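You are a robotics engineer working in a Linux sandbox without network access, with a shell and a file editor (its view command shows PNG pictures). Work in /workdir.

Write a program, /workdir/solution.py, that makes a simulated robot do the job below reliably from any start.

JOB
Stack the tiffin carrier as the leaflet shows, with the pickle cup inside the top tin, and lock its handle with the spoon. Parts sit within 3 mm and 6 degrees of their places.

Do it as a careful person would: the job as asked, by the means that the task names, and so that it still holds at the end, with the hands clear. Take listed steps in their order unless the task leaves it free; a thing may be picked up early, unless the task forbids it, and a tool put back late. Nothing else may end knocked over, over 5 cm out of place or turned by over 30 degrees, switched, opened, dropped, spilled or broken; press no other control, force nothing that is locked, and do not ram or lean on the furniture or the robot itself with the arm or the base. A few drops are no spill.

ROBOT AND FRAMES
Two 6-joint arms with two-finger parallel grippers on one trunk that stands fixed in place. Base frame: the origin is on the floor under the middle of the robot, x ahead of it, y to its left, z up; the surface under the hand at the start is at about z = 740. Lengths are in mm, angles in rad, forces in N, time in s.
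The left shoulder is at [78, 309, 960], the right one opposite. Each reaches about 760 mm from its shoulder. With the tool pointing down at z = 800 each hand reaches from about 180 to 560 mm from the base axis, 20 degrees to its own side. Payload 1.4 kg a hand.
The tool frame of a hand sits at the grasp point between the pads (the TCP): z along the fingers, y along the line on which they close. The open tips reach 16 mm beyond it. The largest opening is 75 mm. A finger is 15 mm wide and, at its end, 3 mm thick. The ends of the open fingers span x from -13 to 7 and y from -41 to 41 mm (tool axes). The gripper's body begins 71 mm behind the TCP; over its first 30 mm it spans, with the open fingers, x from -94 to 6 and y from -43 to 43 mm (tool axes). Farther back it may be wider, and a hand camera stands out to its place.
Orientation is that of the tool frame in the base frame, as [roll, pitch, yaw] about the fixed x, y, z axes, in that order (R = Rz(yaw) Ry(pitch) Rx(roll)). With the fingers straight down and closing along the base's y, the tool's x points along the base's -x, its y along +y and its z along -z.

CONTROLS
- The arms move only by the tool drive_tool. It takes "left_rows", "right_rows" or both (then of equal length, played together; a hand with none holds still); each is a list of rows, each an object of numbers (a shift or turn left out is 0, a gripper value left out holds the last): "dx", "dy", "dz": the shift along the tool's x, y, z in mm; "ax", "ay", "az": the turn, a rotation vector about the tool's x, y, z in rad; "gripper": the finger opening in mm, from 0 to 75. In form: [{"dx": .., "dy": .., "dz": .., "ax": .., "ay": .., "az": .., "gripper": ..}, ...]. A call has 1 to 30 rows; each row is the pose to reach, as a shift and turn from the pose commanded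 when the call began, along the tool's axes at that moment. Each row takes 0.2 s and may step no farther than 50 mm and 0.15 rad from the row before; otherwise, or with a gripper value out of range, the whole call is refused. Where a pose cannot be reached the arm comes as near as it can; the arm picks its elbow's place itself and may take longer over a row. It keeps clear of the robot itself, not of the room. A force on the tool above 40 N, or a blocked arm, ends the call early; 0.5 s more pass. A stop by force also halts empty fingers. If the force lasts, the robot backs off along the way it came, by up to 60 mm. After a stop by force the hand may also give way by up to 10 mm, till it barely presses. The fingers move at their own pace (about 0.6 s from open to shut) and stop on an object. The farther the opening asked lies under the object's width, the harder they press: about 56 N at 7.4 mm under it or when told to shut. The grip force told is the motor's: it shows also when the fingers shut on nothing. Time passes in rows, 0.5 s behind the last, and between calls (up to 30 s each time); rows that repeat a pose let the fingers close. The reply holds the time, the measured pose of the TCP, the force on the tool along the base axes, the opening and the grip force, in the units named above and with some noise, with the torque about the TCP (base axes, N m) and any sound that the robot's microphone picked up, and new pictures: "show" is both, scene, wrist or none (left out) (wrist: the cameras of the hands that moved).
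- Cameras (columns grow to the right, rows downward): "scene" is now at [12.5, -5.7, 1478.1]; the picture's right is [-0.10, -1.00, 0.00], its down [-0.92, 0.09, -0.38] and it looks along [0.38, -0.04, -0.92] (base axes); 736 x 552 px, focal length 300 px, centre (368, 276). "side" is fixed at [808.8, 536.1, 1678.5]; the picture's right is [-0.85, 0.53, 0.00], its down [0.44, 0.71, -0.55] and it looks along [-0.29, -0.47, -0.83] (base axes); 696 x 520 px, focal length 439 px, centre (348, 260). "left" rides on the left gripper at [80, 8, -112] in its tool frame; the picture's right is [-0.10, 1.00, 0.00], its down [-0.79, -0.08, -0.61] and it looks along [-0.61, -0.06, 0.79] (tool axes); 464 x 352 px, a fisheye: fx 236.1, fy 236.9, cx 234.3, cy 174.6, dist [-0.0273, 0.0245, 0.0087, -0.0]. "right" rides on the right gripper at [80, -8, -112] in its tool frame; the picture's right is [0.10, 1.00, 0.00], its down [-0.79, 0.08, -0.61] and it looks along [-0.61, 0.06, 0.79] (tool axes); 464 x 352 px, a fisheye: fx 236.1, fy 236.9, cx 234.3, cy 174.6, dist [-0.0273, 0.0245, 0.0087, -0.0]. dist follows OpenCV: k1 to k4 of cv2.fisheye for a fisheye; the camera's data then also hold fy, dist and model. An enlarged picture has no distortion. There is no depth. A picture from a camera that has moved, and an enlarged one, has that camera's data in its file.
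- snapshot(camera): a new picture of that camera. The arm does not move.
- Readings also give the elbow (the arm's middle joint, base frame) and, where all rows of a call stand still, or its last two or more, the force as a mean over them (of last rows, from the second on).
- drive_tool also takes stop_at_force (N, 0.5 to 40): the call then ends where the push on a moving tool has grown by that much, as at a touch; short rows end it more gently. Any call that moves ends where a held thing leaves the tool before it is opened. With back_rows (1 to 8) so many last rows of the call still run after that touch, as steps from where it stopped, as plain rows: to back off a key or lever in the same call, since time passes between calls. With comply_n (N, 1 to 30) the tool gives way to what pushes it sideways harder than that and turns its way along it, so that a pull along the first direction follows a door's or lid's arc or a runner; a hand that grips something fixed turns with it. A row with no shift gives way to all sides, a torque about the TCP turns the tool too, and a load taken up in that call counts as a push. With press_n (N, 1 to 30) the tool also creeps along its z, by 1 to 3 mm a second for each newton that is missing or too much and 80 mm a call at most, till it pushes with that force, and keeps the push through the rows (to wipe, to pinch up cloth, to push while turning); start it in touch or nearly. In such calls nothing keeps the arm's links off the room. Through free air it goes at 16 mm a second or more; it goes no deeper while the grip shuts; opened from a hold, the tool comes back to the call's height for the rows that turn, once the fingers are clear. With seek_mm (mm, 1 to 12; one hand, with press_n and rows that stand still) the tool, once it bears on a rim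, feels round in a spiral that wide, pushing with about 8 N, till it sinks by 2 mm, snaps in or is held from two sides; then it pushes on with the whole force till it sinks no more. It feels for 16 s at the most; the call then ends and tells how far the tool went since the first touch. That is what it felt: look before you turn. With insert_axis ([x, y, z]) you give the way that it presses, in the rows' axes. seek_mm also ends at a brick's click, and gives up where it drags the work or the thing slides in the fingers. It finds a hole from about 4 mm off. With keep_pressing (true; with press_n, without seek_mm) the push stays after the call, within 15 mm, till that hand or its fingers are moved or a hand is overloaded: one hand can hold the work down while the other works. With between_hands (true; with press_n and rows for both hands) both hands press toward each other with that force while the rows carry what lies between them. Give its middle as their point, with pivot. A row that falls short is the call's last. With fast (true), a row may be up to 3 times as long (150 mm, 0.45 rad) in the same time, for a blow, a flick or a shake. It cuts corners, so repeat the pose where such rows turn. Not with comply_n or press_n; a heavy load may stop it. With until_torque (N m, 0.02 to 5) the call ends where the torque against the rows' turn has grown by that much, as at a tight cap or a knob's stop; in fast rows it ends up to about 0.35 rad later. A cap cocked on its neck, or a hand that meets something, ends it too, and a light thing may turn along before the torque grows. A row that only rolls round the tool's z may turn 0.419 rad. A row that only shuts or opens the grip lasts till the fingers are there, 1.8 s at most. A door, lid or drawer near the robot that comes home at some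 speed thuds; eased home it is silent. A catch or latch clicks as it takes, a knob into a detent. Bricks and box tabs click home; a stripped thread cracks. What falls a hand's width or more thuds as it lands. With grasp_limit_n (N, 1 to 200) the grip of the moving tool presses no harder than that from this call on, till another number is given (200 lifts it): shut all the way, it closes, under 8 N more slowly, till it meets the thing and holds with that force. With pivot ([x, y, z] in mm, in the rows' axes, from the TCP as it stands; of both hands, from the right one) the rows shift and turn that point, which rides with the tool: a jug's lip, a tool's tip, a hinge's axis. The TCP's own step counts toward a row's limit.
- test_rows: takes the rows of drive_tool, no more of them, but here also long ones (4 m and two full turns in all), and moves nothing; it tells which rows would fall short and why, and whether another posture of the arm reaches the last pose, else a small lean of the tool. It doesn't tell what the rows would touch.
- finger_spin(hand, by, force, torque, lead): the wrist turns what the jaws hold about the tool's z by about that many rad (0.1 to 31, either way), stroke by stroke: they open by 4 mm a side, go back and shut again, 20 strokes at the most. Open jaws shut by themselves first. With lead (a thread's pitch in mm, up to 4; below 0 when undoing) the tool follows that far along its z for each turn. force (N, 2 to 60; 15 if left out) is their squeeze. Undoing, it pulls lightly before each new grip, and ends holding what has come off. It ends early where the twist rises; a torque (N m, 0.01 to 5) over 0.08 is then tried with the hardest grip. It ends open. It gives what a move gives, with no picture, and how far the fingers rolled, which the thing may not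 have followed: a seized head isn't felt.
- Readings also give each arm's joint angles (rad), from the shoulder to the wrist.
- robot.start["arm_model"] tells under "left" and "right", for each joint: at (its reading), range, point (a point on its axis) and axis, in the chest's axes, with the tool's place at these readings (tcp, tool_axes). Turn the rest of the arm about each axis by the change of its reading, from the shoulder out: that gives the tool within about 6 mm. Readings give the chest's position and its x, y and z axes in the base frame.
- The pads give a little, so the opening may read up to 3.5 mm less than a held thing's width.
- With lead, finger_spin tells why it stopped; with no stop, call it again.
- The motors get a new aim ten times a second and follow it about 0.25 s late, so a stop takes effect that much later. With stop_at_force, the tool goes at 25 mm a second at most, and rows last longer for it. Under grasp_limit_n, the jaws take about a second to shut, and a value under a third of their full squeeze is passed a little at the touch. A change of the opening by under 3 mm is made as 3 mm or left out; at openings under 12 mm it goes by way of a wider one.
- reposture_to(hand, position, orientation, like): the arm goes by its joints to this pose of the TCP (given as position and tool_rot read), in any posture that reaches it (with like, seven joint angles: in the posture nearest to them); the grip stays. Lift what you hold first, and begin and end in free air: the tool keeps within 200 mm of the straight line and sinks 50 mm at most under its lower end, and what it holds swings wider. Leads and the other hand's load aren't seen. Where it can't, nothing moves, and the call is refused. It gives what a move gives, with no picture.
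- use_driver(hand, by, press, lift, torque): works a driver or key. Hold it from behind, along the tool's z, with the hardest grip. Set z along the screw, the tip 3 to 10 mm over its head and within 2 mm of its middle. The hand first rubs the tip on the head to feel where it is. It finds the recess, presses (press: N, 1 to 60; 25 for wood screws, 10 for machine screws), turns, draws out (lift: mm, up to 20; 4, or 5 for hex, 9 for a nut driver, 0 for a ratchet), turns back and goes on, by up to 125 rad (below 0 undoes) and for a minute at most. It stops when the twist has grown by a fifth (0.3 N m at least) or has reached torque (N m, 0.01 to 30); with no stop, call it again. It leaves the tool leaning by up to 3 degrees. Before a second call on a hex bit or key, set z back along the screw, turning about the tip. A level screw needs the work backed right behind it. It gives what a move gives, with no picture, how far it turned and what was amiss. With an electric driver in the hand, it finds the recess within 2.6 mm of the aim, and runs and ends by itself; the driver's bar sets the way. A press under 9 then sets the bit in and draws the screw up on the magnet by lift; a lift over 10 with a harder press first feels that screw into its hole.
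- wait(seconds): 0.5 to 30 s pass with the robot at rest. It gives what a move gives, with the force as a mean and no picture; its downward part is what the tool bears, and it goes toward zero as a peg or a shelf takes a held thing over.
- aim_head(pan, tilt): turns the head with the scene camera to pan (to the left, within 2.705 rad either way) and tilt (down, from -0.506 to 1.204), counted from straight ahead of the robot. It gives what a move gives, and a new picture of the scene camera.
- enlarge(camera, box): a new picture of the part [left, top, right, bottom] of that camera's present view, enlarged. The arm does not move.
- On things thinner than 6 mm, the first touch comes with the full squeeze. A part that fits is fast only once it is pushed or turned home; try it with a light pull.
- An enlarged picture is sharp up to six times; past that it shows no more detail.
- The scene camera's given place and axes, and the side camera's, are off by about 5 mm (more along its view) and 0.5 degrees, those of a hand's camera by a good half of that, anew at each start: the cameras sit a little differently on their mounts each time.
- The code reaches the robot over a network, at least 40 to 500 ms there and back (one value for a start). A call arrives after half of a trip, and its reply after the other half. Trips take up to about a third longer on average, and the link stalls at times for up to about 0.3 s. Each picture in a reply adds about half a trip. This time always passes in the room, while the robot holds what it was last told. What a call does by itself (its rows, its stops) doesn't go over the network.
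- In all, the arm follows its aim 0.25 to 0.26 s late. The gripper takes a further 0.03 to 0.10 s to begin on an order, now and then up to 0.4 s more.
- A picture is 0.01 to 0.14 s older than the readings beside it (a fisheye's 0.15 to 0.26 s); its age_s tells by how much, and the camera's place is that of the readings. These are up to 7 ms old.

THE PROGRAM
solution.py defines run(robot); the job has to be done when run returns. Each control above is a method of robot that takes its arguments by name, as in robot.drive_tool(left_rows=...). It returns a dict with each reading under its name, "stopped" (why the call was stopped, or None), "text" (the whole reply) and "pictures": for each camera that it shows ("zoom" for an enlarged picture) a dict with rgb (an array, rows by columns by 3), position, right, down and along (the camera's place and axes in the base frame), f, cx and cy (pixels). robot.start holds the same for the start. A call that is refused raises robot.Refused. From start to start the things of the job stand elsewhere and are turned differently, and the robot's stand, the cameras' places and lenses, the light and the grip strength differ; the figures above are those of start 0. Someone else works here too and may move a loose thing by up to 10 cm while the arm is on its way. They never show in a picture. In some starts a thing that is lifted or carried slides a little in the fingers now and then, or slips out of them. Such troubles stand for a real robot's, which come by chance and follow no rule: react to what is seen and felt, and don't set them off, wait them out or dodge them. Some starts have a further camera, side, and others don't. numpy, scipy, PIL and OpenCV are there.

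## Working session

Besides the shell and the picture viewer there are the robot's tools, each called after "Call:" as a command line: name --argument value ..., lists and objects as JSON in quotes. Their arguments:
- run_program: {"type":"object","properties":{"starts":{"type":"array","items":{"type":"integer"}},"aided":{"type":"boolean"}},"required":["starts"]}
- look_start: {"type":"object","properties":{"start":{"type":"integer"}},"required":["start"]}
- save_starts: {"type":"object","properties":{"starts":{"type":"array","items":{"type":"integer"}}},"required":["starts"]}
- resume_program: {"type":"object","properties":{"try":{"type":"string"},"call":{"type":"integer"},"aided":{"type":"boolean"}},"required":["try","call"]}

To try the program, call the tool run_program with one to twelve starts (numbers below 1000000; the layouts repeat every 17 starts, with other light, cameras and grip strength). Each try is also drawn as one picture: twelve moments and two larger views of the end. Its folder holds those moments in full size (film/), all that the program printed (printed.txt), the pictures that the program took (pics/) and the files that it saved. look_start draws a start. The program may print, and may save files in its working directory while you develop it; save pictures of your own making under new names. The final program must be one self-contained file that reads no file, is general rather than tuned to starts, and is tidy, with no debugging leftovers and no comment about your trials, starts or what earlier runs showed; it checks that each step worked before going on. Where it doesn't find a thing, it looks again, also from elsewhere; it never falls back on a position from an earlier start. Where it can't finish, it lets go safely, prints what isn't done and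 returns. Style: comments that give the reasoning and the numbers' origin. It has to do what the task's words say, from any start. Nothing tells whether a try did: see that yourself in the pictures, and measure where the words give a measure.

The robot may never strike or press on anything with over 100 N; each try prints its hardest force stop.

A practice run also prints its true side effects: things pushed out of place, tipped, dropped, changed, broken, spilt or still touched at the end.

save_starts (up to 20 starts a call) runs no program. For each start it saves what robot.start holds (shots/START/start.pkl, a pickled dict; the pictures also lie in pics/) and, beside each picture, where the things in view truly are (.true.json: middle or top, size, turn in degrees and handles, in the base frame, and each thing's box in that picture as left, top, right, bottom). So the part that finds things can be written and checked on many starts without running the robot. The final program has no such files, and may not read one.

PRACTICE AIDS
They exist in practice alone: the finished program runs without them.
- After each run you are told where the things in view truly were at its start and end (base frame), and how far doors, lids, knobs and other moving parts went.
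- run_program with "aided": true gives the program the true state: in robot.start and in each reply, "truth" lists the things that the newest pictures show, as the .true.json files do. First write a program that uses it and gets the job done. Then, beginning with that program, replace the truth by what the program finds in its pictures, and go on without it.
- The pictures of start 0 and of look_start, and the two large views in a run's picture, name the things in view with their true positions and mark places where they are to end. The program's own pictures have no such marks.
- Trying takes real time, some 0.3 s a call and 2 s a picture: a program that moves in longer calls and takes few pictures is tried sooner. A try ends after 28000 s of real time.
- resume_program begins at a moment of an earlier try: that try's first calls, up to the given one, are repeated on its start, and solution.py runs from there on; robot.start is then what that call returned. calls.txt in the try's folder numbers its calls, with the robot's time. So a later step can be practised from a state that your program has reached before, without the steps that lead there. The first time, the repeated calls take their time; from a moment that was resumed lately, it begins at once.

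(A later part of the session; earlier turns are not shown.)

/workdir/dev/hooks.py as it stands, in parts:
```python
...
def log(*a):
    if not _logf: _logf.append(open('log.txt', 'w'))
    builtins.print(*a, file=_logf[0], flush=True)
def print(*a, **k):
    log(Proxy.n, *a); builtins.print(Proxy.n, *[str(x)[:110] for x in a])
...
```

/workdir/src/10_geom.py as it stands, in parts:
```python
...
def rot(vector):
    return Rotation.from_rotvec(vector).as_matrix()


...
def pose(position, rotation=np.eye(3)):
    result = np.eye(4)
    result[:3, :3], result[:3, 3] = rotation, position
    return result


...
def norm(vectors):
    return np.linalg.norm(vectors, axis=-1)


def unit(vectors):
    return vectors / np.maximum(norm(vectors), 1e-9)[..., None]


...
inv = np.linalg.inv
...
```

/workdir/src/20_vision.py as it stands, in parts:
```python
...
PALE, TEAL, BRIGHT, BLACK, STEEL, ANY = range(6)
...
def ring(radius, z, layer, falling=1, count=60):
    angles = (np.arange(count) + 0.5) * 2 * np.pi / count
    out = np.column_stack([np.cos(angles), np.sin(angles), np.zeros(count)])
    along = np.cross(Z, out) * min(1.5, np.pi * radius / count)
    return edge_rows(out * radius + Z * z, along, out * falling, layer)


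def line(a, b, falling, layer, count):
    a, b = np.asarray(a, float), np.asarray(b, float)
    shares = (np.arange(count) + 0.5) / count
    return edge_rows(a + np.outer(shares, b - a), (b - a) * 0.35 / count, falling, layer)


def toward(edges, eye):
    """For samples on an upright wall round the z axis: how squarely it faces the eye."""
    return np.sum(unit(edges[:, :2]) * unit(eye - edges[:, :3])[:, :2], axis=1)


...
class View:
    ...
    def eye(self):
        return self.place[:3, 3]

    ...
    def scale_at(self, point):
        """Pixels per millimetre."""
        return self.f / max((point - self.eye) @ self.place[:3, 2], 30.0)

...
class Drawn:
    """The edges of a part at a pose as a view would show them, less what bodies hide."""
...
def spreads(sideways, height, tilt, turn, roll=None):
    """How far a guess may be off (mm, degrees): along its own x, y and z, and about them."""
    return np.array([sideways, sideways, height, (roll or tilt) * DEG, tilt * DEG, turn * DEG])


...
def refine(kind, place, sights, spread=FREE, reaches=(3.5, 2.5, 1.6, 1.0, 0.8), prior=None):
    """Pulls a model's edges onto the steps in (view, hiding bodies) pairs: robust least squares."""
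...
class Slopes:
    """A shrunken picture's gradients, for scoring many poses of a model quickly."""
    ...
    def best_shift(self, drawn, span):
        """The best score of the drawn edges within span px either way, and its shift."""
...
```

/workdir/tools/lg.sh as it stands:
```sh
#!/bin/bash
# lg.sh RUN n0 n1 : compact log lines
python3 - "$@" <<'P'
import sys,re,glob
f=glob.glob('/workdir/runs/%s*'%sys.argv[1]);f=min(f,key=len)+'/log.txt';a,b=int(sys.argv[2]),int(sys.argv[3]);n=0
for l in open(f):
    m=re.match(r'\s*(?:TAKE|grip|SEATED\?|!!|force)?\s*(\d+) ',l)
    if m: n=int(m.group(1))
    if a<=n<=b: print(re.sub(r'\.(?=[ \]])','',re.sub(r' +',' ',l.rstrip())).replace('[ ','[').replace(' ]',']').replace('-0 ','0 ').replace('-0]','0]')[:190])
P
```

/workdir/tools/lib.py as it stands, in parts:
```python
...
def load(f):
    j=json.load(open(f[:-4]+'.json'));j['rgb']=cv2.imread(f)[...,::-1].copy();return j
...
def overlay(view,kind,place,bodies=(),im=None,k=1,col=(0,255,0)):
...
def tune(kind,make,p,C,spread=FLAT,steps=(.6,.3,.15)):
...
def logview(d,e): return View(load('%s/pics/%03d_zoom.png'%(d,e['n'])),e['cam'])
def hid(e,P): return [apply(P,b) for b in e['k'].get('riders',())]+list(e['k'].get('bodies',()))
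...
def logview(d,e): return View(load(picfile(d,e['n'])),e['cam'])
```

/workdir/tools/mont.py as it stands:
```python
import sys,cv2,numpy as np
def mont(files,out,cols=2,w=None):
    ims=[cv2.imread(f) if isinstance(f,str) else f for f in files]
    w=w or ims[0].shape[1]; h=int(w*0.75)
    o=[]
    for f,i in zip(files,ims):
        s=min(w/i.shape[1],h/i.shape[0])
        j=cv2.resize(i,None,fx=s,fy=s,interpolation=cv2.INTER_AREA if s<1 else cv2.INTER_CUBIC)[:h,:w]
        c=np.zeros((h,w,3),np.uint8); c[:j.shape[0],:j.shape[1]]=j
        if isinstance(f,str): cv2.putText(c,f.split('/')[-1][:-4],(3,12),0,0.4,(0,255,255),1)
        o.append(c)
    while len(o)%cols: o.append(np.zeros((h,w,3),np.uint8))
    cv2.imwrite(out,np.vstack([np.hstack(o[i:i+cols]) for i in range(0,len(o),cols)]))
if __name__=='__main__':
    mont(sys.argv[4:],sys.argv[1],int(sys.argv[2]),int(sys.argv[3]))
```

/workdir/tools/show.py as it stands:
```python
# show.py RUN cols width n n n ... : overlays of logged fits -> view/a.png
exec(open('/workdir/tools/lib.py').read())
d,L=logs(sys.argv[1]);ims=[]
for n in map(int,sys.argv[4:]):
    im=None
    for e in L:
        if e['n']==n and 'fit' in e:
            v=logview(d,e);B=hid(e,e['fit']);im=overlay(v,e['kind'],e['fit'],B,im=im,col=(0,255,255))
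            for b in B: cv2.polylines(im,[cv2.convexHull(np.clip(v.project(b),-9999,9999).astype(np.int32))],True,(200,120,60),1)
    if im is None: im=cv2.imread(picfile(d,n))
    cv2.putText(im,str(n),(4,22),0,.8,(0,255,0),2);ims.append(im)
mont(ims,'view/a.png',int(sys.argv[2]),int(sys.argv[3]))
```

```bash
cd /workdir && ls runs/034_start4 runs/034_start4/film && python3 tools/show.py 034_start4 2 640 552 557 558 559
```

```text
runs/034_start4:
calls.txt
film
film.png
log.pkl
log.txt
pics
printed.txt
solution.py
states.pkl

runs/034_start4/film:
00_0s.png
01_19s.png
02_93s.png
03_146s.png
04_272s.png
05_422s.png
06_581s.png
07_679s.png
08_883s.png
09_1030s.png
10_1241s.png
11_1324s.png
```

View /workdir/view/a.png

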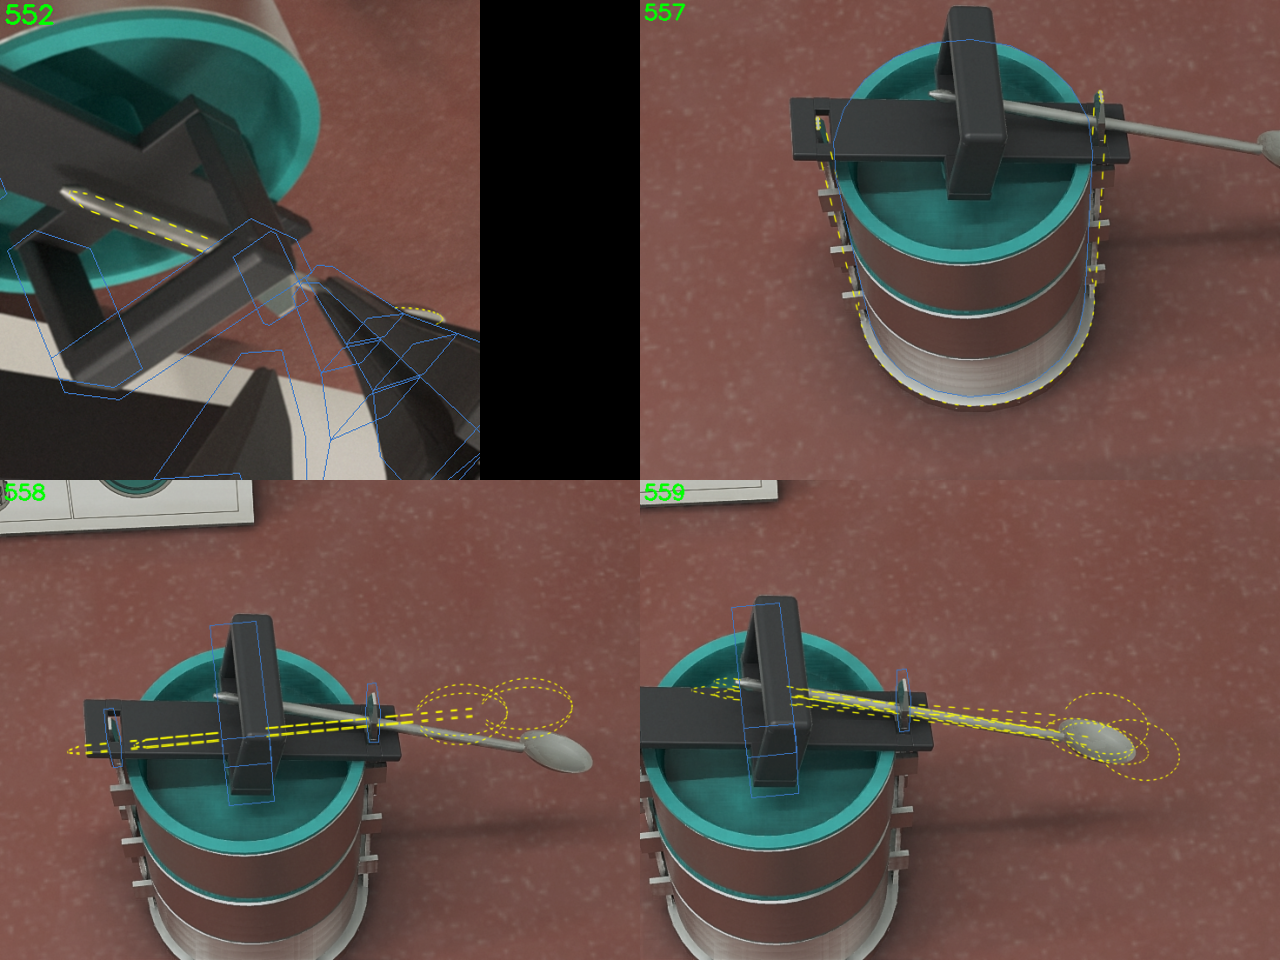

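```bash
cd /workdir
tools/lg.sh 034_start6 396 450 | cut -c1-150
```

```text
 396 examine spoon 0.29/0.29 [784 -611.5 744.5] t1.0 y-88 d[-1.1 0 0] r[0 0 1.8] F[1 -1 1] T 196 1 761 y-105 t15
 397 examine spoon 0.18/0.18 [689.8 400.7 744.5] t1.0 y-157 d[-0.1 -0.3 0] r[0 0 0.3] F[1 -1 1] T 196 1 761 y-105 t15
 398 examine spoon 0.11/0.11 [309.3 669.9 744.5] t1.0 y177 d[-3.3 -1.2 0] r[0 0 0] F[1 -1 1] T 196 1 761 y-105 t15
TAKE 398 t=604 cup right [570.9 -127.2 740] -> [372.7 1.1 842.6] lean 30 cost 3.5 None
 400 sight_part cup 1.00/1.00 [569.1 -126.7 733.4] t2.6 y0 d[-1.8 0.6 -6.6] r[-0.8 2.5 0] F[-8 -1 0] T 570 -124 740 y121 t0
 403 sight_part cup 1.00/1.00 [570.5 -125.3 740.9] t0.1 y0 d[-0.4 1.9 0.9] r[0.1 -0.1 0] F[1 0 0] T 570 -124 740 y121 t0
 405 sight_part cup 1.00/1.00 [570.9 -127.2 740.1] t0.0 y0 d[-0.1 0.1 0.1] r[0 0 0] F[3 1 0] T 570 -124 740 y121 t0
 409 sight_part cup 0.98/0.98 [571.8 -126 739.2] t0.6 y0 d[0.9 1.2 -0.8] r[0.4 -0.4 0] F[-1 0 0] T 570 -124 740 y121 t0
 411 sight_part cup 0.99/0.99 [571.5 -127.4 739.4] t0.1 y0 d[0.6 -0.2 -0.6] r[0 -0.1 0] F[-5 0 0] T 570 -124 740 y121 t0
 grip 412 0 -> 44.9 shift [-2.9 -4.6 6.2] skew [0.3 -1.9 0] sag [-1 -4.3 -2.2 1.7 2.9 1] F [-3.1 -0.4 0.2]
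 414 sight_load cup 0.78/0.52 [568.9 -128.9 767.8] t0.6 y0 d[-1.7 -2.8 0.2] r[-0.3 0.6 0] F[2 0 -2] T 569 -124 766 y121 t0
 in hand off [2.8 0.1 -1.8] [-0.4 0.6 0.2]
 416 sight_load cup 0.69/0.46 [372 1.1 926.3] t0.3 y41 d[-0.5 1.9 -0.8] r[0.4 -0.4 0] F[3 2 2] T 371 4 928 y162 t2
 in hand off [1.5 0.2 -0.2] [0.1 0.3 0]
 417 sight_part tin 0.92/0.79 [370.3 -3.8 835.3] t2.4 y-87 d[-2.3 -4.9 -2.6] r[-1.2 2 1.3] F[3 2 2] T 372 3 838 y92 t0
 419 sight_load cup 0.62/0.42 [372.1 0 892] t0.1 y41 d[0 -0.2 0.1] r[-0.1 0 0] F[-2 -1 0] T 371 1 892 y164 t1
 in hand off [1.6 0.2 -0.3] [0.1 0.4 0]
 420 sight_part tin 0.92/0.71 [373.7 0.8 838.1] t0.1 y-89 d[1.1 -0.3 0.2] r[0.1 0.1 -0.2] F[-2 -1 0] T 372 3 838 y92 t0
 422 sight_load cup 0.60/0.37 [374.4 -4.7 879.7] t10.4 y41 d[1.4 -5.2 13.4] r[-9.8 -2.4 0] F[-2 0 1] T 373 0 866 y164 t1
 in hand off [-0.4 -0.1 -14.6] [0.5 10.4 -0.3]
 423 sight_part tin 0.81/0.58 [372.6 1.7 837.4] t0.4 y-88 d[0 0.6 -0.5] r[-0.2 -0.3 0] F[-2 0 1] T 372 3 838 y92 t0
423 Trying again: the cup doesn't line up with its place
 grip 431 58 -> 57.8 shift [-2.9 -4.6 6.2] skew [0.3 -1.9 0] sag [-1.1 -0.6 -0.2 7.6 -0.4 1] F [-3.4 0.7 1.5]
 435 examine frame 0.84/0.57 [372.6 1.1 740.1] t0.1 y-88 d[0 0 0] r[0 0 0] F[0 1 -2] T 371 3 740 y92 t0
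 436 examine cup in tin 0.12/0.12 [390.6 32.2 842.6] t0.1 y-88 d[17.9 31.1 0] r[0 0 0] F[0 1 -2]
 438 examine cup 1.00/1.00 [576 -123.1 740] t0.0 y0 d[0 0.9 0] r[0 0 0] F[0 1 -2] T 575 -120 740 y121 t0
 439 examine spoon 0.00/0.00 [594.8 -43.9 744.5] t1.0 y-90 d[0 0 0] r[0 0 0] F[0 1 -2] T 196 1 761 y-105 t15
 440 examine spoon 0.12/0.12 [381.8 -732.1 744.5] t1.0 y-178 d[-1.4 2.1 0] r[0 0 -1] F[0 1 -2] T 196 1 761 y-105 t15
 441 examine spoon 0.29/0.29 [784 -611.5 744.5] t1.0 y-88 d[-1.1 0 0] r[0 0 1.8] F[0 1 -2] T 196 1 761 y-105 t15
 442 examine spoon 0.12/0.12 [309.5 669 744.5] t1.0 y178 d[-3.1 -2 0] r[0 0 0.5] F[0 1 -2] T 196 1 761 y-105 t15
TAKE 442 t=673 cup right [576 -123.1 740] -> [372.7 1.1 842.6] lean 30 cost 5.3 None
 444 sight_part cup 1.00/1.00 [573.8 -121.4 733.5] t2.6 y0 d[-2.1 1.7 -6.5] r[-0.7 2.5 0] F[-5 0 1] T 575 -120 740 y121 t0
 447 sight_part cup 1.00/1.00 [575.8 -122.1 741.3] t0.1 y0 d[-0.2 1 1.3] r[0 -0.1 0] F[6 2 0] T 575 -120 740 y121 t0
 450 sight_part cup 0.97/0.97 [577.3 -122.8 738.9] t0.4 y0 d[1.3 0.3 -1.1] r[0.3 -0.3 0] F[-1 0 0] T 575 -120 740 y121 t0
```

```bash
cd /workdir && tools/lg.sh 034_start6 450 620 | grep -B3 "Trying" | cut -c1-150; python3 tools/show.py 034_start6 4 330 411 414 416 419 422 417 420 423
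```

```text
 470 sight_load cup 0.65/0.42 [375.1 -4.7 878.8] t10.2 y41 d[2.1 -4.7 13.5] r[-9.8 -2.5 0] F[-3 0 -1] T 373 1 866 y163 t1
 in hand off [-2.9 -0.8 -15.2] [0.8 10.2 -0.4]
 471 sight_part tin 0.79/0.54 [373.2 0.6 837.2] t0.7 y-89 d[0.6 -0.5 -0.7] r[-0.5 -0.4 -0.2] F[-3 0 -1] T 372 3 838 y92 t0
471 Trying again: the cup doesn't line up with its place
--
 522 sight_load cup 1.00/0.67 [381.5 1 858.6] t3.4 y-58 d[8.5 0.3 -5.4] r[-0.5 3.2 0] F[1 1 -1] T 380 1 858 y60 t3
 in hand off [-0.3 0 -0.1] [-0.1 0.1 0]
 523 sight_part tin 0.67/0.57 [371 2.7 838.1] t0.1 y-89 d[-1.5 1.6 0.1] r[-0.1 0 -0.6] F[1 1 -1] T 372 3 838 y92 t0
523 Trying again: the cup doesn't line up with its place
--
 566 sight_load cup 0.61/0.35 [375.7 -3.6 879.1] t9.1 y41 d[2.9 -4.4 13.8] r[-8.9 -0.7 0] F[0 -1 1] T 373 -1 866 y162 t0
 in hand off [-2.9 -1.9 -13.8] [-1.2 9.3 0.7]
 567 sight_part tin 0.79/0.55 [372.5 2.1 837.6] t0.3 y-88 d[0 1 -0.4] r[-0.1 -0.3 -0.1] F[0 -1 1] T 372 3 838 y92 t0
567 Trying again: the cup doesn't line up with its place
--
 618 sight_load cup 0.51/0.42 [380.4 0.7 886.2] t3.5 y-58 d[9.1 0.3 -4.8] r[-0.6 2.9 0] F[3 4 0] T 365 2 892 y59 t0
 in hand off [-5.4 0.3 11.6] [0.2 3.5 -0.2]
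 619 sight_part tin 0.77/0.61 [373.5 1.3 838.7] t0.1 y-88 d[1 0.2 0.7] r[0.1 0 0] F[3 4 0] T 372 3 838 y92 t0
619 Trying again: the cup doesn't line up with its place
```

View /workdir/view/a.png

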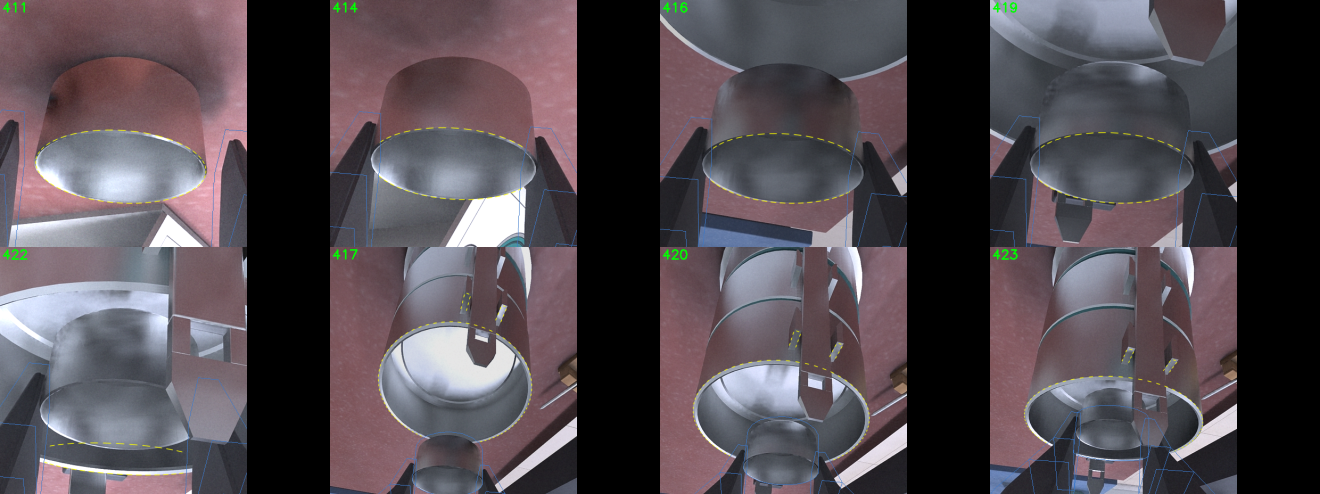

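```bash
cd /workdir && tools/lg.sh 034_start6 490 523 | grep -v "examine spoon" | cut -c1-150; tools/lg.sh 034_start6 606 619 | cut -c1-150; python3 tools/show.py 034_start6 4 330 516 517 519 520 522 523 618 619
```

```text
TAKE 490 t=748 cup right [578.4 -118.2 740] -> [372.6 1.1 842.7] lean 38 cost 6.0 None
 492 sight_part cup 1.00/1.00 [576.9 -114.4 732.1] t2.4 y0 d[-1.6 3.8 -7.9] r[-0.7 2.3 0] F[-4 0 0] T 578 -115 740 y120 t0
 495 sight_part cup 1.00/1.00 [578.7 -119.1 740.7] t0.1 y0 d[0.3 -0.8 0.7] r[0.1 -0.1 0] F[-4 0 0] T 578 -115 740 y120 t0
 500 sight_part cup 0.92/0.92 [579.7 -116.8 739.3] t0.5 y0 d[1.3 1.5 -0.7] r[0 -0.5 0] F[-4 -1 0] T 578 -115 740 y120 t0
 505 sight_part cup 0.86/0.86 [578.9 -117.7 740.6] t0.7 y0 d[0.4 0.5 0.6] r[-0.3 0.6 0] F[4 1 0] T 578 -115 740 y120 t0
 508 sight_part cup 0.90/0.90 [577.8 -118.7 739.4] t0.6 y0 d[-0.7 -0.5 -0.6] r[0.6 0 0] F[-5 -1 -1] T 578 -115 740 y120 t0
 grip 509 0 -> 44.6 shift [-3.3 -5.2 6.9] skew [0.3 -2.4 0] sag [-1.9 -0.9 -1 2.2 4.8 1.1] F [-3.5 -0.9 -0.2]
 511 sight_load cup 0.78/0.52 [578.2 -117.9 764.9] t0.8 y0 d[0.1 0.3 0.3] r[0.1 0 0] F[0 0 -2] T 577 -116 764 y120 t1
 in hand off [-0.4 0 0] [0 0 0]
 513 sight_load cup 0.61/0.38 [364.1 -1.8 928.5] t2.4 y-58 d[-8.4 -1.5 4.7] r[-0.4 -3 0] F[0 0 -1] T 364 6 928 y62 t2
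 in hand off [3.4 -1.2 -8.9] [0.4 -3 -0.3]
 514 sight_part tin 0.71/0.65 [374.7 -7.8 834.3] t2.8 y-89 d[2.1 -8.9 -3.6] r[-2.4 1.5 -0.4] F[0 0 -1] T 372 3 838 y92 t0
 516 sight_load cup 0.57/0.33 [371.4 0.9 892.4] t0.7 y-59 d[-0.6 1.1 0.3] r[1 -0.1 0] F[-3 -3 -1] T 376 4 886 y61 t3
 in hand off [3.7 -0.1 -9.4] [-0.4 -3.1 0.3]
 517 sight_part tin 0.73/0.58 [373.2 0.1 838.2] t0.1 y-89 d[0.6 -1 0.3] r[0 0.2 -0.6] F[-3 -3 -1] T 372 3 838 y92 t0
 522 sight_load cup 1.00/0.67 [381.5 1 858.6] t3.4 y-58 d[8.5 0.3 -5.4] r[-0.5 3.2 0] F[1 1 -1] T 380 1 858 y60 t3
 in hand off [-0.3 0 -0.1] [-0.1 0.1 0]
 523 sight_part tin 0.67/0.57 [371 2.7 838.1] t0.1 y-89 d[-1.5 1.6 0.1] r[-0.1 0 -0.6] F[1 1 -1] T 372 3 838 y92 t0
523 Trying again: the cup doesn't line up with its place
 606 sight_part tin 0.71/0.67 [375.1 -8.3 834.2] t2.8 y-89 d[2.6 -9.4 -3.8] r[-2.4 1.4 -0.6] F[2 1 0] T 372 3 838 y92 t0
 609 sight_load cup 0.59/0.35 [374 2.6 889.6] t1.0 y-58 d[1.4 1.4 -0.5] r[1.1 -0.1 0] F[-2 0 0] T 377 4 886 y59 t2
 in hand off [2.4 -0.5 -6.3] [0 -2.2 0]
 610 sight_part tin 0.73/0.58 [371.6 1.4 838.1] t0.1 y-85 d[-0.9 0.3 0] r[0 0.1 3.2] F[-2 0 0] T 372 3 838 y92 t0
 612 sight_load cup 0.66/0.44 [377.4 2.1 886.9] t2.7 y-58 d[4.8 1.8 -3.2] r[1 2.3 0] F[1 3 0] T 375 3 886 y62 t2
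 in hand off [0.4 1.2 -0.9] [-0.9 0 0.6]
 613 sight_part tin 0.73/0.59 [372.6 1.4 838.5] t0.1 y-92 d[0.1 0.3 0.4] r[0.1 0 -3.4] F[1 3 0] T 372 3 838 y92 t0
 615 sight_load cup 0.52/0.35 [374.7 -0.8 889.2] t1.4 y-58 d[3.2 -0.8 -1.5] r[-0.9 0.6 0] F[1 0 0] T 369 1 890 y59 t1
 in hand off [-1.2 0.3 2.2] [-0.2 0.6 0.1]
 616 sight_part tin 0.73/0.58 [372.3 1.2 838.4] t0.1 y-89 d[-0.2 0.1 0.3] r[-0.1 -0.1 -0.3] F[1 0 0] T 372 3 838 y92 t0
 618 sight_load cup 0.51/0.42 [380.4 0.7 886.2] t3.5 y-58 d[9.1 0.3 -4.8] r[-0.6 2.9 0] F[3 4 0] T 365 2 892 y59 t0
 in hand off [-5.4 0.3 11.6] [0.2 3.5 -0.2]
 619 sight_part tin 0.77/0.61 [373.5 1.3 838.7] t0.1 y-88 d[1 0.2 0.7] r[0.1 0 0] F[3 4 0] T 372 3 838 y92 t0
619 Trying again: the cup doesn't line up with its placeTraceback (most recent call last):
  File "/workdir/tools/show.py", line 10, in <module>
    if im is None: im=cv2.imread(picfile(d,n))
                                 ~~~~~~~^^^^^
  File "<string>", line 66, in picfile
ValueError: 519 is not in list
```

View /workdir/view/a.png

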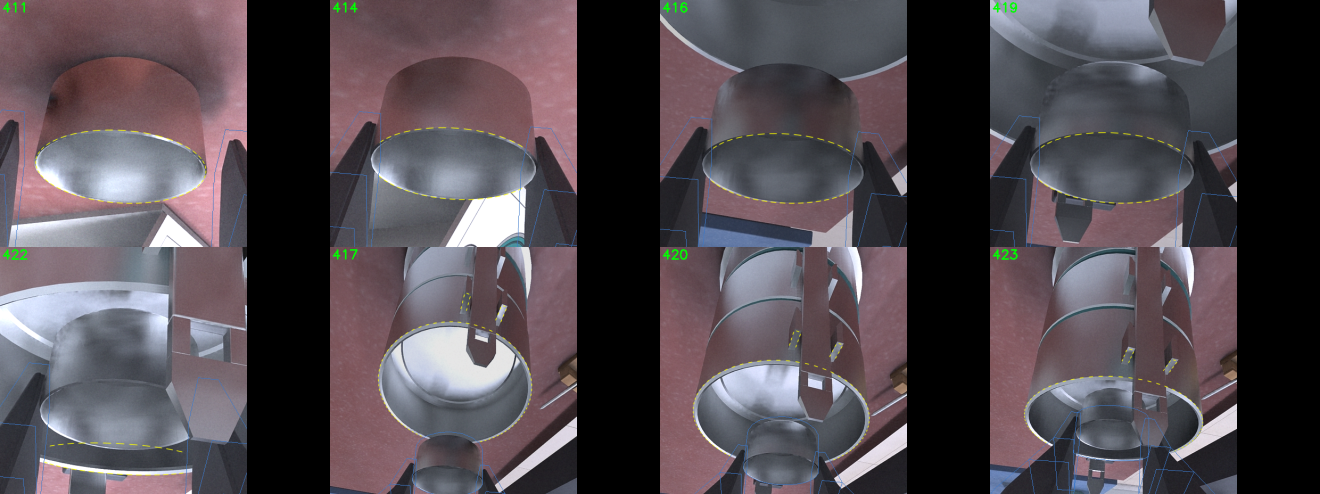

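```bash
cd /workdir && cat > tools/t_cup.py <<'E'
exec(open('/workdir/tools/lib.py').read())
D=[]
for d in sorted(glob.glob('runs/034_*')):
    L=pickle.load(open(d+'/log.pkl','rb'));first=None
    for e in L:
        if e.get('kind')=='cup' and e['who']=='sight_part': first=None; D.append((d,e,e['fit'],'part'))
        if e.get('kind')=='cup' and e['who']=='sight_load':
            if first is None: first=inv(e['cam'])@e['fit']
            D.append((d,e,e['cam']@first,'load'))
V=[(logview(d,e),e,P,w,d) for d,e,P,w in D]
def make(eye,r=23,z=23,rf=23,zf=0,rim=ANY):
    top,foot=ring(r,z,rim,count=48),ring(rf,zf,ANY,count=36)
    a=np.arctan2(eye[1],eye[0]);b=np.arccos(min(r/max(norm(eye[:2]),1),1))
    rows=[top,foot[toward(foot,eye)>0.1]]
    for s in(-1,1):
        o=rot(Z*(a+s*b))@X;rows.append(line(o*rf+Z*2,o*r+Z*21,o,ANY,4))
    return np.vstack(rows)
if __name__=='__main__':
    print(len(V))
    C=[(P,v,hid(e,P)) for v,e,P,w,d in V if w=='part'][::2]
    tune('cup',make,dict(rf=23,zf=0),C,spreads(3,3,2,1))
    ims=[overlay(v,'cup',P,hid(e,P)) for v,e,P,w,d in V if w=='load'][::4]
    mont(ims,'view/a.png',6,260)
E
python3 tools/t_cup.py
```

```text
140
0.656
0.845 {'rf': 21.05, 'zf': 1.8}
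```

View /workdir/view/a.png

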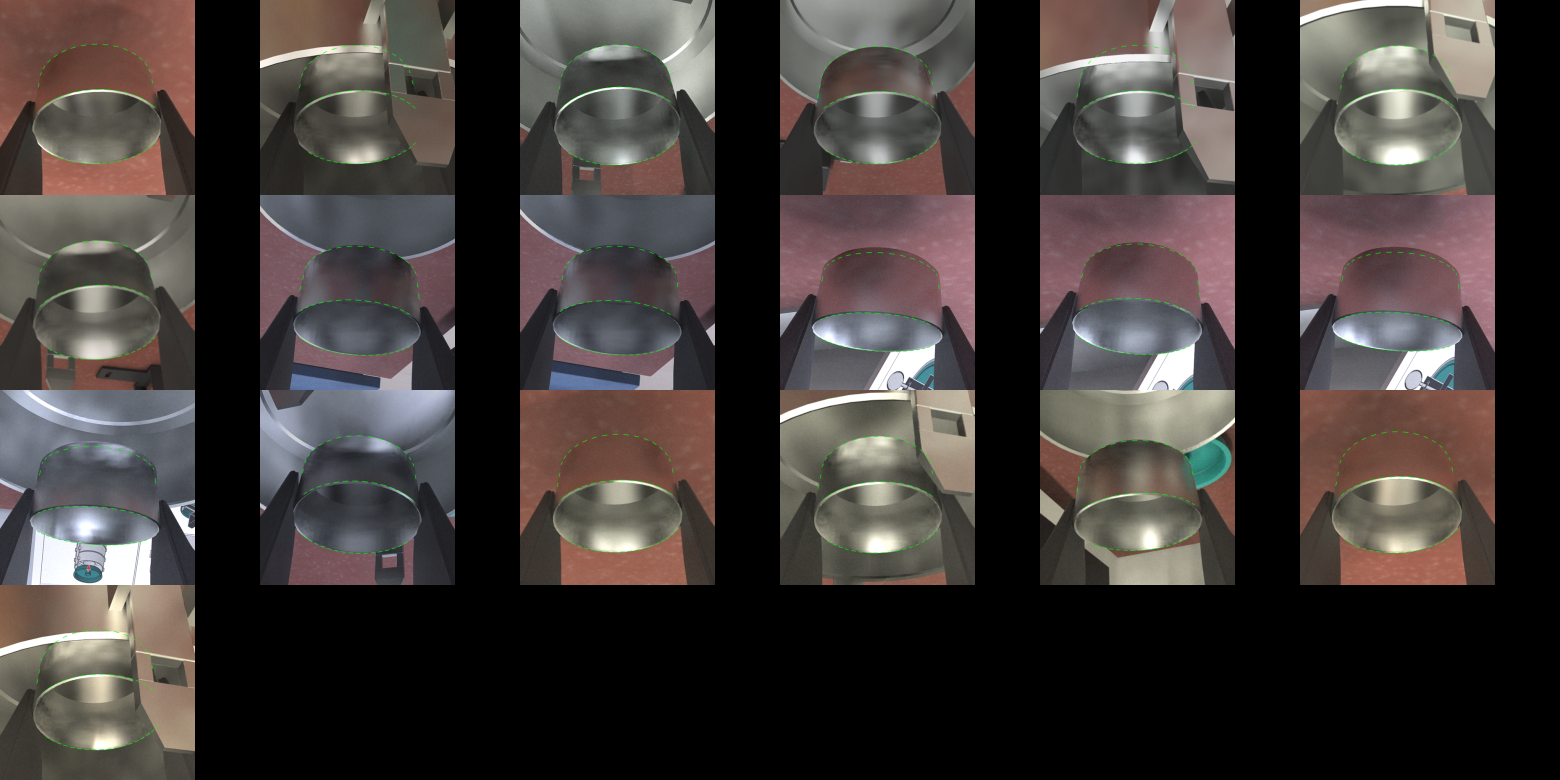

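```bash
cd /workdir && for r in runs/034_*; do echo $r; grep -E "SEATED\? [0-9]+ 5|TAKE.*cup" $r/log.txt | cut -c1-120; done; tools/lg.sh 034_start8 318 345 | grep -v "examine spoon" | cut -c1-150
```

```text
runs/034_start0
TAKE 475 t=845 cup left [434.5 444.4 740. ] -> [413.1  -0.8 842.6] lean 20 cost 3.2 None
SEATED? 522 5 cup [ 0.1  1.8 -0.4] [0.1 0.6 0. ]
runs/034_start13
TAKE 689 t=1146 cup left [409.  333.8 740. ] -> [289.8  26.  842.6] lean 20 cost 2.8 None
SEATED? 727 5 cup [ 0.7  0.6 -0.3] [ 0.2  0.8 -0. ]
runs/034_start15
TAKE 336 t=549 cup left [289.7 359.6 740. ] -> [381.4  -1.8 842.6] lean 20 cost 2.8 None
SEATED? 373 5 cup [ 0.6  0.5 -0.4] [0.1 0.6 0. ]
runs/034_start2
TAKE 318 t=602 cup left [480.5 496.4 740. ] -> [371.7  -0.  842.4] lean 20 cost 2.7 None
SEATED? 359 5 cup [ 0.8  0.9 -0.4] [0.2 0.8 0. ]
runs/034_start4
TAKE 364 t=678 cup left [513.5 286.7 740. ] -> [380.7  -3.4 842.6] lean 20 cost 2.8 None
SEATED? 408 5 cup [ 0.8 -0.9 -0.3] [0.  0.7 0. ]
runs/034_start6
TAKE 398 t=604 cup right [ 570.9 -127.2  740. ] -> [372.7   1.1 842.6] lean 30 cost 3.5 None
TAKE 442 t=673 cup right [ 576.  -123.1  740. ] -> [372.7   1.1 842.6] lean 30 cost 5.3 None
TAKE 490 t=748 cup right [ 578.4 -118.2  740. ] -> [372.6   1.1 842.7] lean 38 cost 6.0 None
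TAKE 542 t=837 cup right [ 578.9 -118.6  740. ] -> [372.6   1.1 842.7] lean 30 cost 7.3 None
TAKE 586 t=907 cup right [ 579.4 -113.1  740. ] -> [372.6   1.1 842.7] lean 38 cost 7.5 None
TAKE 636 t=982 cup right [ 572.9 -126.   740. ] -> [372.6   1.1 842.8] lean 20 cost 5.8 None
SEATED? 679 5 cup [ 0.5 -0.8 -0.4] [0.1 0.8 0. ]
runs/034_start8
TAKE 338 t=492 cup left [338.1 536.1 740. ] -> [352.3  -1.6 842.6] lean 20 cost 2.7 None
SEATED? 380 5 cup [ 1.9 -0.1 -0.5] [0.2 0.9 0. ]
TAKE 380 t=556 cup right [354.3  -1.7 842.2] -> [352.3  -1.6 842.6] lean 20 cost 4.9 None
SEATED? 386 5 cup [ 1.9 -0.1 -0.4] [0.2 0.9 0. ]
TAKE 386 t=568 cup right [354.2  -1.7 842.3] -> [352.3  -1.6 842.7] lean 30 cost 6.1 None
SEATED? 392 5 cup [ 1.9 -0.1 -0.5] [0.2 0.9 0. ]
TAKE 392 t=579 cup left [354.2  -1.7 842.3] -> [352.3  -1.6 842.7] lean 30 cost 6.2 None
SEATED? 439 5 cup [ 1.5  0.4 -0.5] [0.2 1.  0. ]
runs/034_start9
TAKE 330 t=648 cup left [252.8 434.7 740. ] -> [382.5  -9.4 842.8] lean 20 cost 2.9 None
SEATED? 364 5 cup [ 0.2  0.8 -0.4] [0.2 0.7 0. ]
 319 watch tin 0.90/0.77 [351.9 0.4 922.1] t0.3 y87 d[-0.7 0.7 0.2] r[0 0.1 0.1] F[0 0 -2] T 353 -3 922 y87 t0
 319 watch frame 0.79/0.39 [351.9 -1.4 740] t0.2 y-93 d[0 0.1 0] r[0 0 0.1] F[0 0 -2] T 353 -5 740 y-93 t0
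 321 watch tin 0.91/0.78 [352.7 -1.9 922.2] t0.1 y87 d[0.2 -0.2 0] r[0 -0.1 0] F[0 0 -1] T 354 -6 922 y87 t0
 321 watch frame 0.85/0.42 [351.9 -1.5 740] t0.2 y-93 d[0 -0.1 0] r[0 0 0.1] F[0 0 -1] T 353 -5 740 y-93 t0
 324 watch tin 0.95/0.81 [352.3 -2.4 899.6] t0.5 y87 d[0.7 -1.2 -0.1] r[0.1 0.2 -0.1] F[0 -1 -1] T 354 -6 900 y87 t0
 324 watch frame 0.81/0.38 [351.9 -1.5 740] t0.2 y-93 d[0 0 0] r[0 0 0] F[0 -1 -1] T 353 -5 740 y-93 t0
 326 watch tin 0.89/0.75 [352.7 -2.1 849.2] t0.2 y88 d[0.7 -0.8 0] r[0.1 -0.1 0.6] F[-1 -1 1] T 354 -6 850 y87 t0
 326 watch frame 0.85/0.37 [352 -1.5 740] t0.2 y-93 d[0.1 0 0] r[0 0 0] F[-1 -1 1] T 353 -5 740 y-93 t0
 grip 328 22 -> 22.3 shift [-0.2 -6.3 -6] skew [-1.2 3 0.3] sag [-2.7 -11.2 0.8 -12.6 5.7 -1.3] F [0.6 -0.4 1.1]
 332 examine frame 0.86/0.58 [352 -1.6 740.1] t0.2 y-93 d[0 -0.1 0.1] r[0 0 0] F[2 0 2] T 353 -5 740 y-93 t0
 333 examine tin 0.93/0.93 [352.4 -1.6 837] t0.6 y-93 d[0.2 -0.1 -0.9] r[0.1 0.4 0.1] F[2 0 2] T 354 -6 838 y87 t0
SEATED? 333 4 tin [0.2 -0.1 -0.9] [0.1 0.4 0.1]
 -> True
TAKE 338 t=492 cup left [338.1 536.1 740] -> [352.3 -1.6 842.6] lean 20 cost 2.7 None
 340 sight_part cup 1.00/1.00 [341.6 535.9 739.6] t1.0 y0 d[3.5 -0.2 -0.4] r[0.9 0.3 0] F[-2 -1 0] T 342 532 740 y-148 t0
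 342 sight_part cup 1.00/1.00 [339.4 536.5 739.8] t0.4 y0 d[1.2 0.4 -0.2] r[0.3 -0.1 0] F[0 2 0] T 342 532 740 y-148 t0
 344 sight_part cup 0.97/0.97 [338.2 535.5 739.3] t0.6 y0 d[0.1 -0.6 -0.7] r[-0.5 -0.4 0] F[0 1 2] T 342 532 740 y-148 t0
```

```bash
cd /workdir && grep -h "Trying again" runs/034_*/log.txt | cut -d' ' -f2- | sort | uniq -c | sort -rn | cut -c1-150; tools/lg.sh 034_start0 72 83 | cut -c1-150;  tools/lg.sh 034_start0 372 389 | cut -c1-150; tools/lg.sh 034_start9 446 460 | cut -c1-150
```

```text
     20 Trying again: the right arm was stopped: out of reach
     12 Trying again: the spoon isn't in view and in reach
      6 Trying again: no free way for the right arm
      5 Trying again: the frame isn't in view
      5 Trying again: the cup doesn't line up with its place
      4 Trying again: the left arm was stopped: out of reach
      3 Trying again: the right arm was stopped: stopped in row 5 (right hand): the arm was blocked; the commanded pose is now the measured one
      2 Trying again: the tin isn't seen in the hand
      2 Trying again: the lid doesn't line up with its place
      2 Trying again: the left arm was stopped: stopped in row 4 (left hand): the arm was blocked; the commanded pose is now the measured one
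      2 Trying again: the cup isn't where it was
      1 Trying again: the spoon isn't seen in the hand
      1 Trying again: the right arm was stopped: stopped in row 7 (right hand): the held thing left the tool; the commanded pose is now the measured o
      1 Trying again: the left arm was stopped: stopped in row 5 (left hand): the arm was blocked; the commanded pose is now the measured one
      1 Trying again: the frame isn't seen in the hand
 72 sight_load frame 0.75/0.51 [597 2.7 766.8] t3.2 y-33 d[-0.1 0.7 0] r[0.3 0 -0.6] F[0 -1 -4] T 594 0 766 y-32 t3
 in hand off [-0.4 0.5 0.4] [0.4 -0.2 0.5]
 74 sight_load frame 0.72/0.49 [403.8 2.1 775.6] t1.8 y-88 d[-0.1 0.1 0] r[0.1 0.1 0.2] F[1 4 -1] T 409 -13 774 y-86 t6
 in hand off [-0.4 0.6 0.3] [0.2 -0.2 0.5]
 75 watch frame 0.68/0.42 [409.2 -16.3 775.3] t6.0 y-91 d[5.4 -18.5 -0.3] r[-5 1.7 -3.3] F[1 4 -1] T 409 -13 774 y-86 t6
 80 watch frame 0.30/0.22 [406.1 -1.4 750.6] t0.6 y-90 d[-0.9 1.3 -0.1] r[-0.1 -0.2 -0.3] F[-1 -1 -3] T 402 -5 748 y-83 t1
 81 sight_load frame 0.78/0.53 [407 -2.7 750.7] t0.6 y-89 d[0 0.1 -0.1] r[0 0 -0.1] F[-1 -1 -3] T 402 -5 748 y-83 t1
 in hand off [-0.3 0.7 0.4] [0.2 -0.2 0.6]
 82 watch frame 0.31/0.22 [406.4 -1.3 750.7] t0.5 y-91 d[-0.6 1.4 0.1] r[0 -0.8 -1.2] F[-1 -1 -3] T 402 -5 748 y-83 t1
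82 Trying again: the frame isn't seen in the hand
 375 sight_part tin 0.90/0.83 [426.6 -202.8 740.7] t0.2 y30 d[0.6 -0.8 0.7] r[0.1 -0.2 0] F[-1 0 1] T 420 -206 740 y30 t0
 380 sight_part tin 0.91/0.76 [426.1 -201.7 740.2] t0.1 y30 d[0.1 0.3 0.2] r[0.1 -0.1 0.1] F[0 0 0] T 420 -206 740 y30 t0
 382 sight_part tin 0.93/0.77 [425.8 -201.8 740] t0.1 y30 d[-0.2 0.2 0] r[-0.1 0.1 -0.1] F[0 0 -1] T 420 -206 740 y30 t0
 grip 383 0 -> 2.7 shift [4.5 2.2 -5.6] skew [-2.2 3.7 3.4] sag [0.7 16.1 7.5 -6 0.2 0] F [2 -0.4 -1]
 385 sight_load tin 0.97/0.70 [419.6 -201.8 766.4] t0.9 y32 d[0 0.6 1.3] r[0.9 -0.9 1.8] F[-1 -1 -3] T 413 -207 766 y32 t1
 in hand off [-0.6 0.6 -1.2] [-1.7 -0.9 -1.2]
 387 sight_load tin 0.73/0.53 [413.1 -2.1 942.1] t0.8 y90 d[-0.1 0.4 -0.1] r[0 0 0.1] F[1 -1 -1] T 415 -15 936 y93 t5
 in hand off [-0.8 0.9 -0.9] [-1.8 -0.9 -1.3]
 388 watch tin 0.79/0.72 [419.9 -13 936.2] t4.6 y75 d[6.8 -10.9 -6] r[-3.7 0.8 -15] F[1 -1 -1] T 415 -15 936 y93 t5
388 Trying again: the tin isn't seen in the hand
 446 sight_part spoon 0.82/0.82 [207.9 95.2 761.9] t15.2 y-94 d[0.2 -0.1 0.9] r[0.2 -0.3 -0.1] F[-3 -5 1] T 209 99 761 y-94 t15
 449 sight_part spoon 0.84/0.84 [207.8 95.3 760.8] t15.0 y-94 d[0.1 0 -0.2] r[0 0 0] F[0 -1 0] T 209 99 761 y-94 t15
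 grip 450 0 -> 3.5 shift [-0.3 -0.9 -5.1] skew [0.7 -3 1.3] sag [-1.3 -0.9 1.4 -1.6 1.9 1.5] F [-0.8 -1.4 -0.6]
 452 sight_load spoon 0.79/0.39 [209 97.4 787.1] t22.2 y-97 d[2.3 1.3 -0.4] r[1.8 -7.5 -3] F[0 0 -2] T 208 99 787 y-94 t24
 in hand off [-1.5 -2.2 0.3] [7.7 -3.1 -0.4]
 455 sight_part handle 0.73/0.73 [385.6 -9.3 890.1] t1.2 y-96 d[2.4 1.4 1.6] r[-0.6 -1.1 -0.3] F[-4 1 -2] T 385 -5 888 y-96 t0
 456 sight_load spoon 0.99/0.46 [361.8 -223.7 908.1] t23.3 y-96 d[0.7 -0.7 2.7] r[1 -1.1 -0.4] F[-4 1 -2] T 362 -224 902 y-91 t28
 in hand off [-1.7 -2.2 -2.5] [8.7 -4.2 -0.5]
 457 watch spoon 0.97/0.86 [355.1 -228.3 909.8] t27.5 y-91 d[-6.7 -4.6 1.8] r[-3.3 -4 5] F[-4 1 -2] T 362 -224 902 y-91 t28
 458 stereo spoon 0.00/0.00 [355.1 -228.3 909.8] t27.5 y-91 d[0 0 0] r[0 0 0] F[-4 1 -2] T 362 -224 902 y-91 t28
 tip [100.9 -13.6 9] bowl [279.3 -0.1 13.9] rot [27.6 -0.5 4.6] agree 0.04
458 Trying again: the spoon isn't seen in the hand
 !! 460 None ['right hand out of reach, approached as far as the arm can: row 13 (row 13: the arm would meet the other arm; short by 19.0 mm and 0.0 r
460 Trying again: the right arm was stopped: out of reach
```

```bash
cd /workdir && python3 tools/show.py 034_start0 3 520 75 80 388 && cp view/a.png view/b.png && python3 tools/show.py 034_start9 3 520 455 457 458 && python3 -c "
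import cv2,numpy as np
cv2.imwrite('view/a.png',np.vstack([cv2.imread('view/b.png'),cv2.imread('view/a.png')]))"
```

```text
(no output)
```

View /workdir/view/a.png

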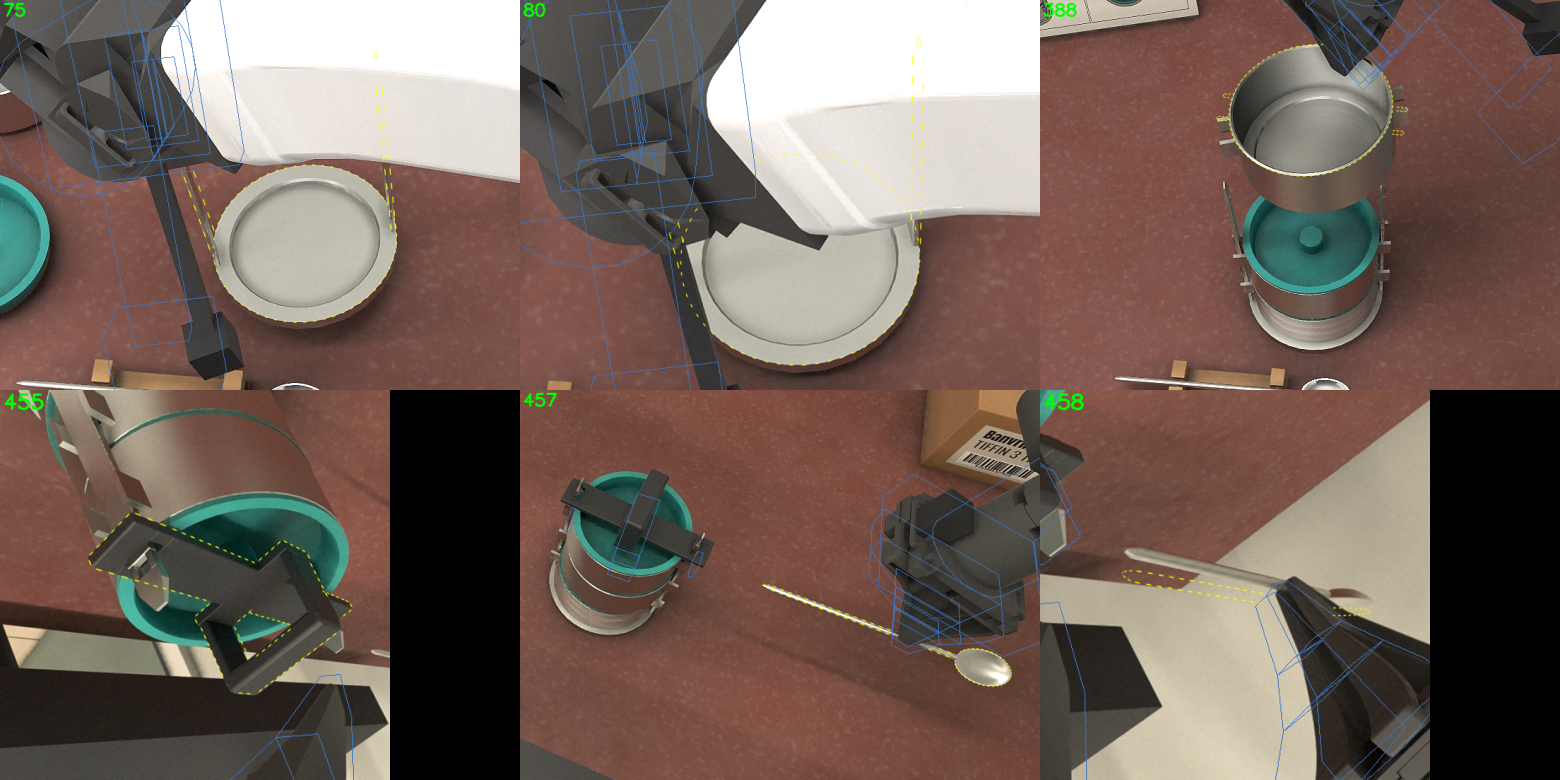

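```bash
cd /workdir && cat > tools/t_stereo.py <<'E'
exec(open('/workdir/tools/lib.py').read())
def cases(pat):
    for d in sorted(glob.glob('runs/'+pat)):
        if not os.path.exists(d+'/log.pkl'): continue
        L=pickle.load(open(d+'/log.pkl','rb'));prev=None
        for e in L:
            if e['who']=='watch' and e['kind']=='spoon': prev=e
            if e['who']=='stereo' and prev is not None and prev['n']==e['n']-1: yield d,prev,e
def sights_of(d,h,e): return [(logview(d,h),hid(h,h['fit'])),(logview(d,e),e['k']['bodies'])]
if __name__=='__main__':
  ims=[]
  for d,h,e in cases('034_start9'):
    S=sights_of(d,h,e);place=e['guess'];second,bodies=S[1]
    sight=unit(place[:3,3]-S[0][0].eye);hinge=unit(np.cross(sight,place[:3,0]))/100
    steps=np.arange(-18,19,1.5);sl=Slopes(second,0.8*second.scale_at(place[:3,3]))
    P=lambda a,b:pose(place[:3,3]+a*sight,rot(b*hinge)@place[:3,:3])
    sc=sorted([(sl.best_shift(Drawn('spoon',P(a,b),second,bodies),0)[0],a,b) for a in steps for b in steps])[::-1]
    print(np.array(sc[:8])*[100,1,1])
    for s,a,b in sc[:1]:
        ims.append(overlay(second,'spoon',P(a,b),bodies,k=2))
        f=refine('spoon',P(a,b),S,e['a'][1],(2.5,1.6,1,.8),prior=place);print(f.share,f.place[:3,3])
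        ims.append(overlay(second,'spoon',f.place,bodies,k=2))
    ims.append(cv2.cvtColor(np.clip(second.layers[...,STEEL]*1.8,0,255).astype(np.uint8),cv2.COLOR_GRAY2BGR))
  mont(ims,'view/a.png',3,600)
E
python3 tools/t_stereo.py
```

```text
[[31.8 10.5 -3. ]
 [30.   6.   3. ]
 [25.6  6.   1.5]
 [24.8  7.5  1.5]
 [22.9 10.5 -4.5]
 [22.6  3.   6. ]
 [22.1  4.5  4.5]
 [21.7 12.  -4.5]]
0.4662839530010886 [ 360.1 -233.3  901.7]
```

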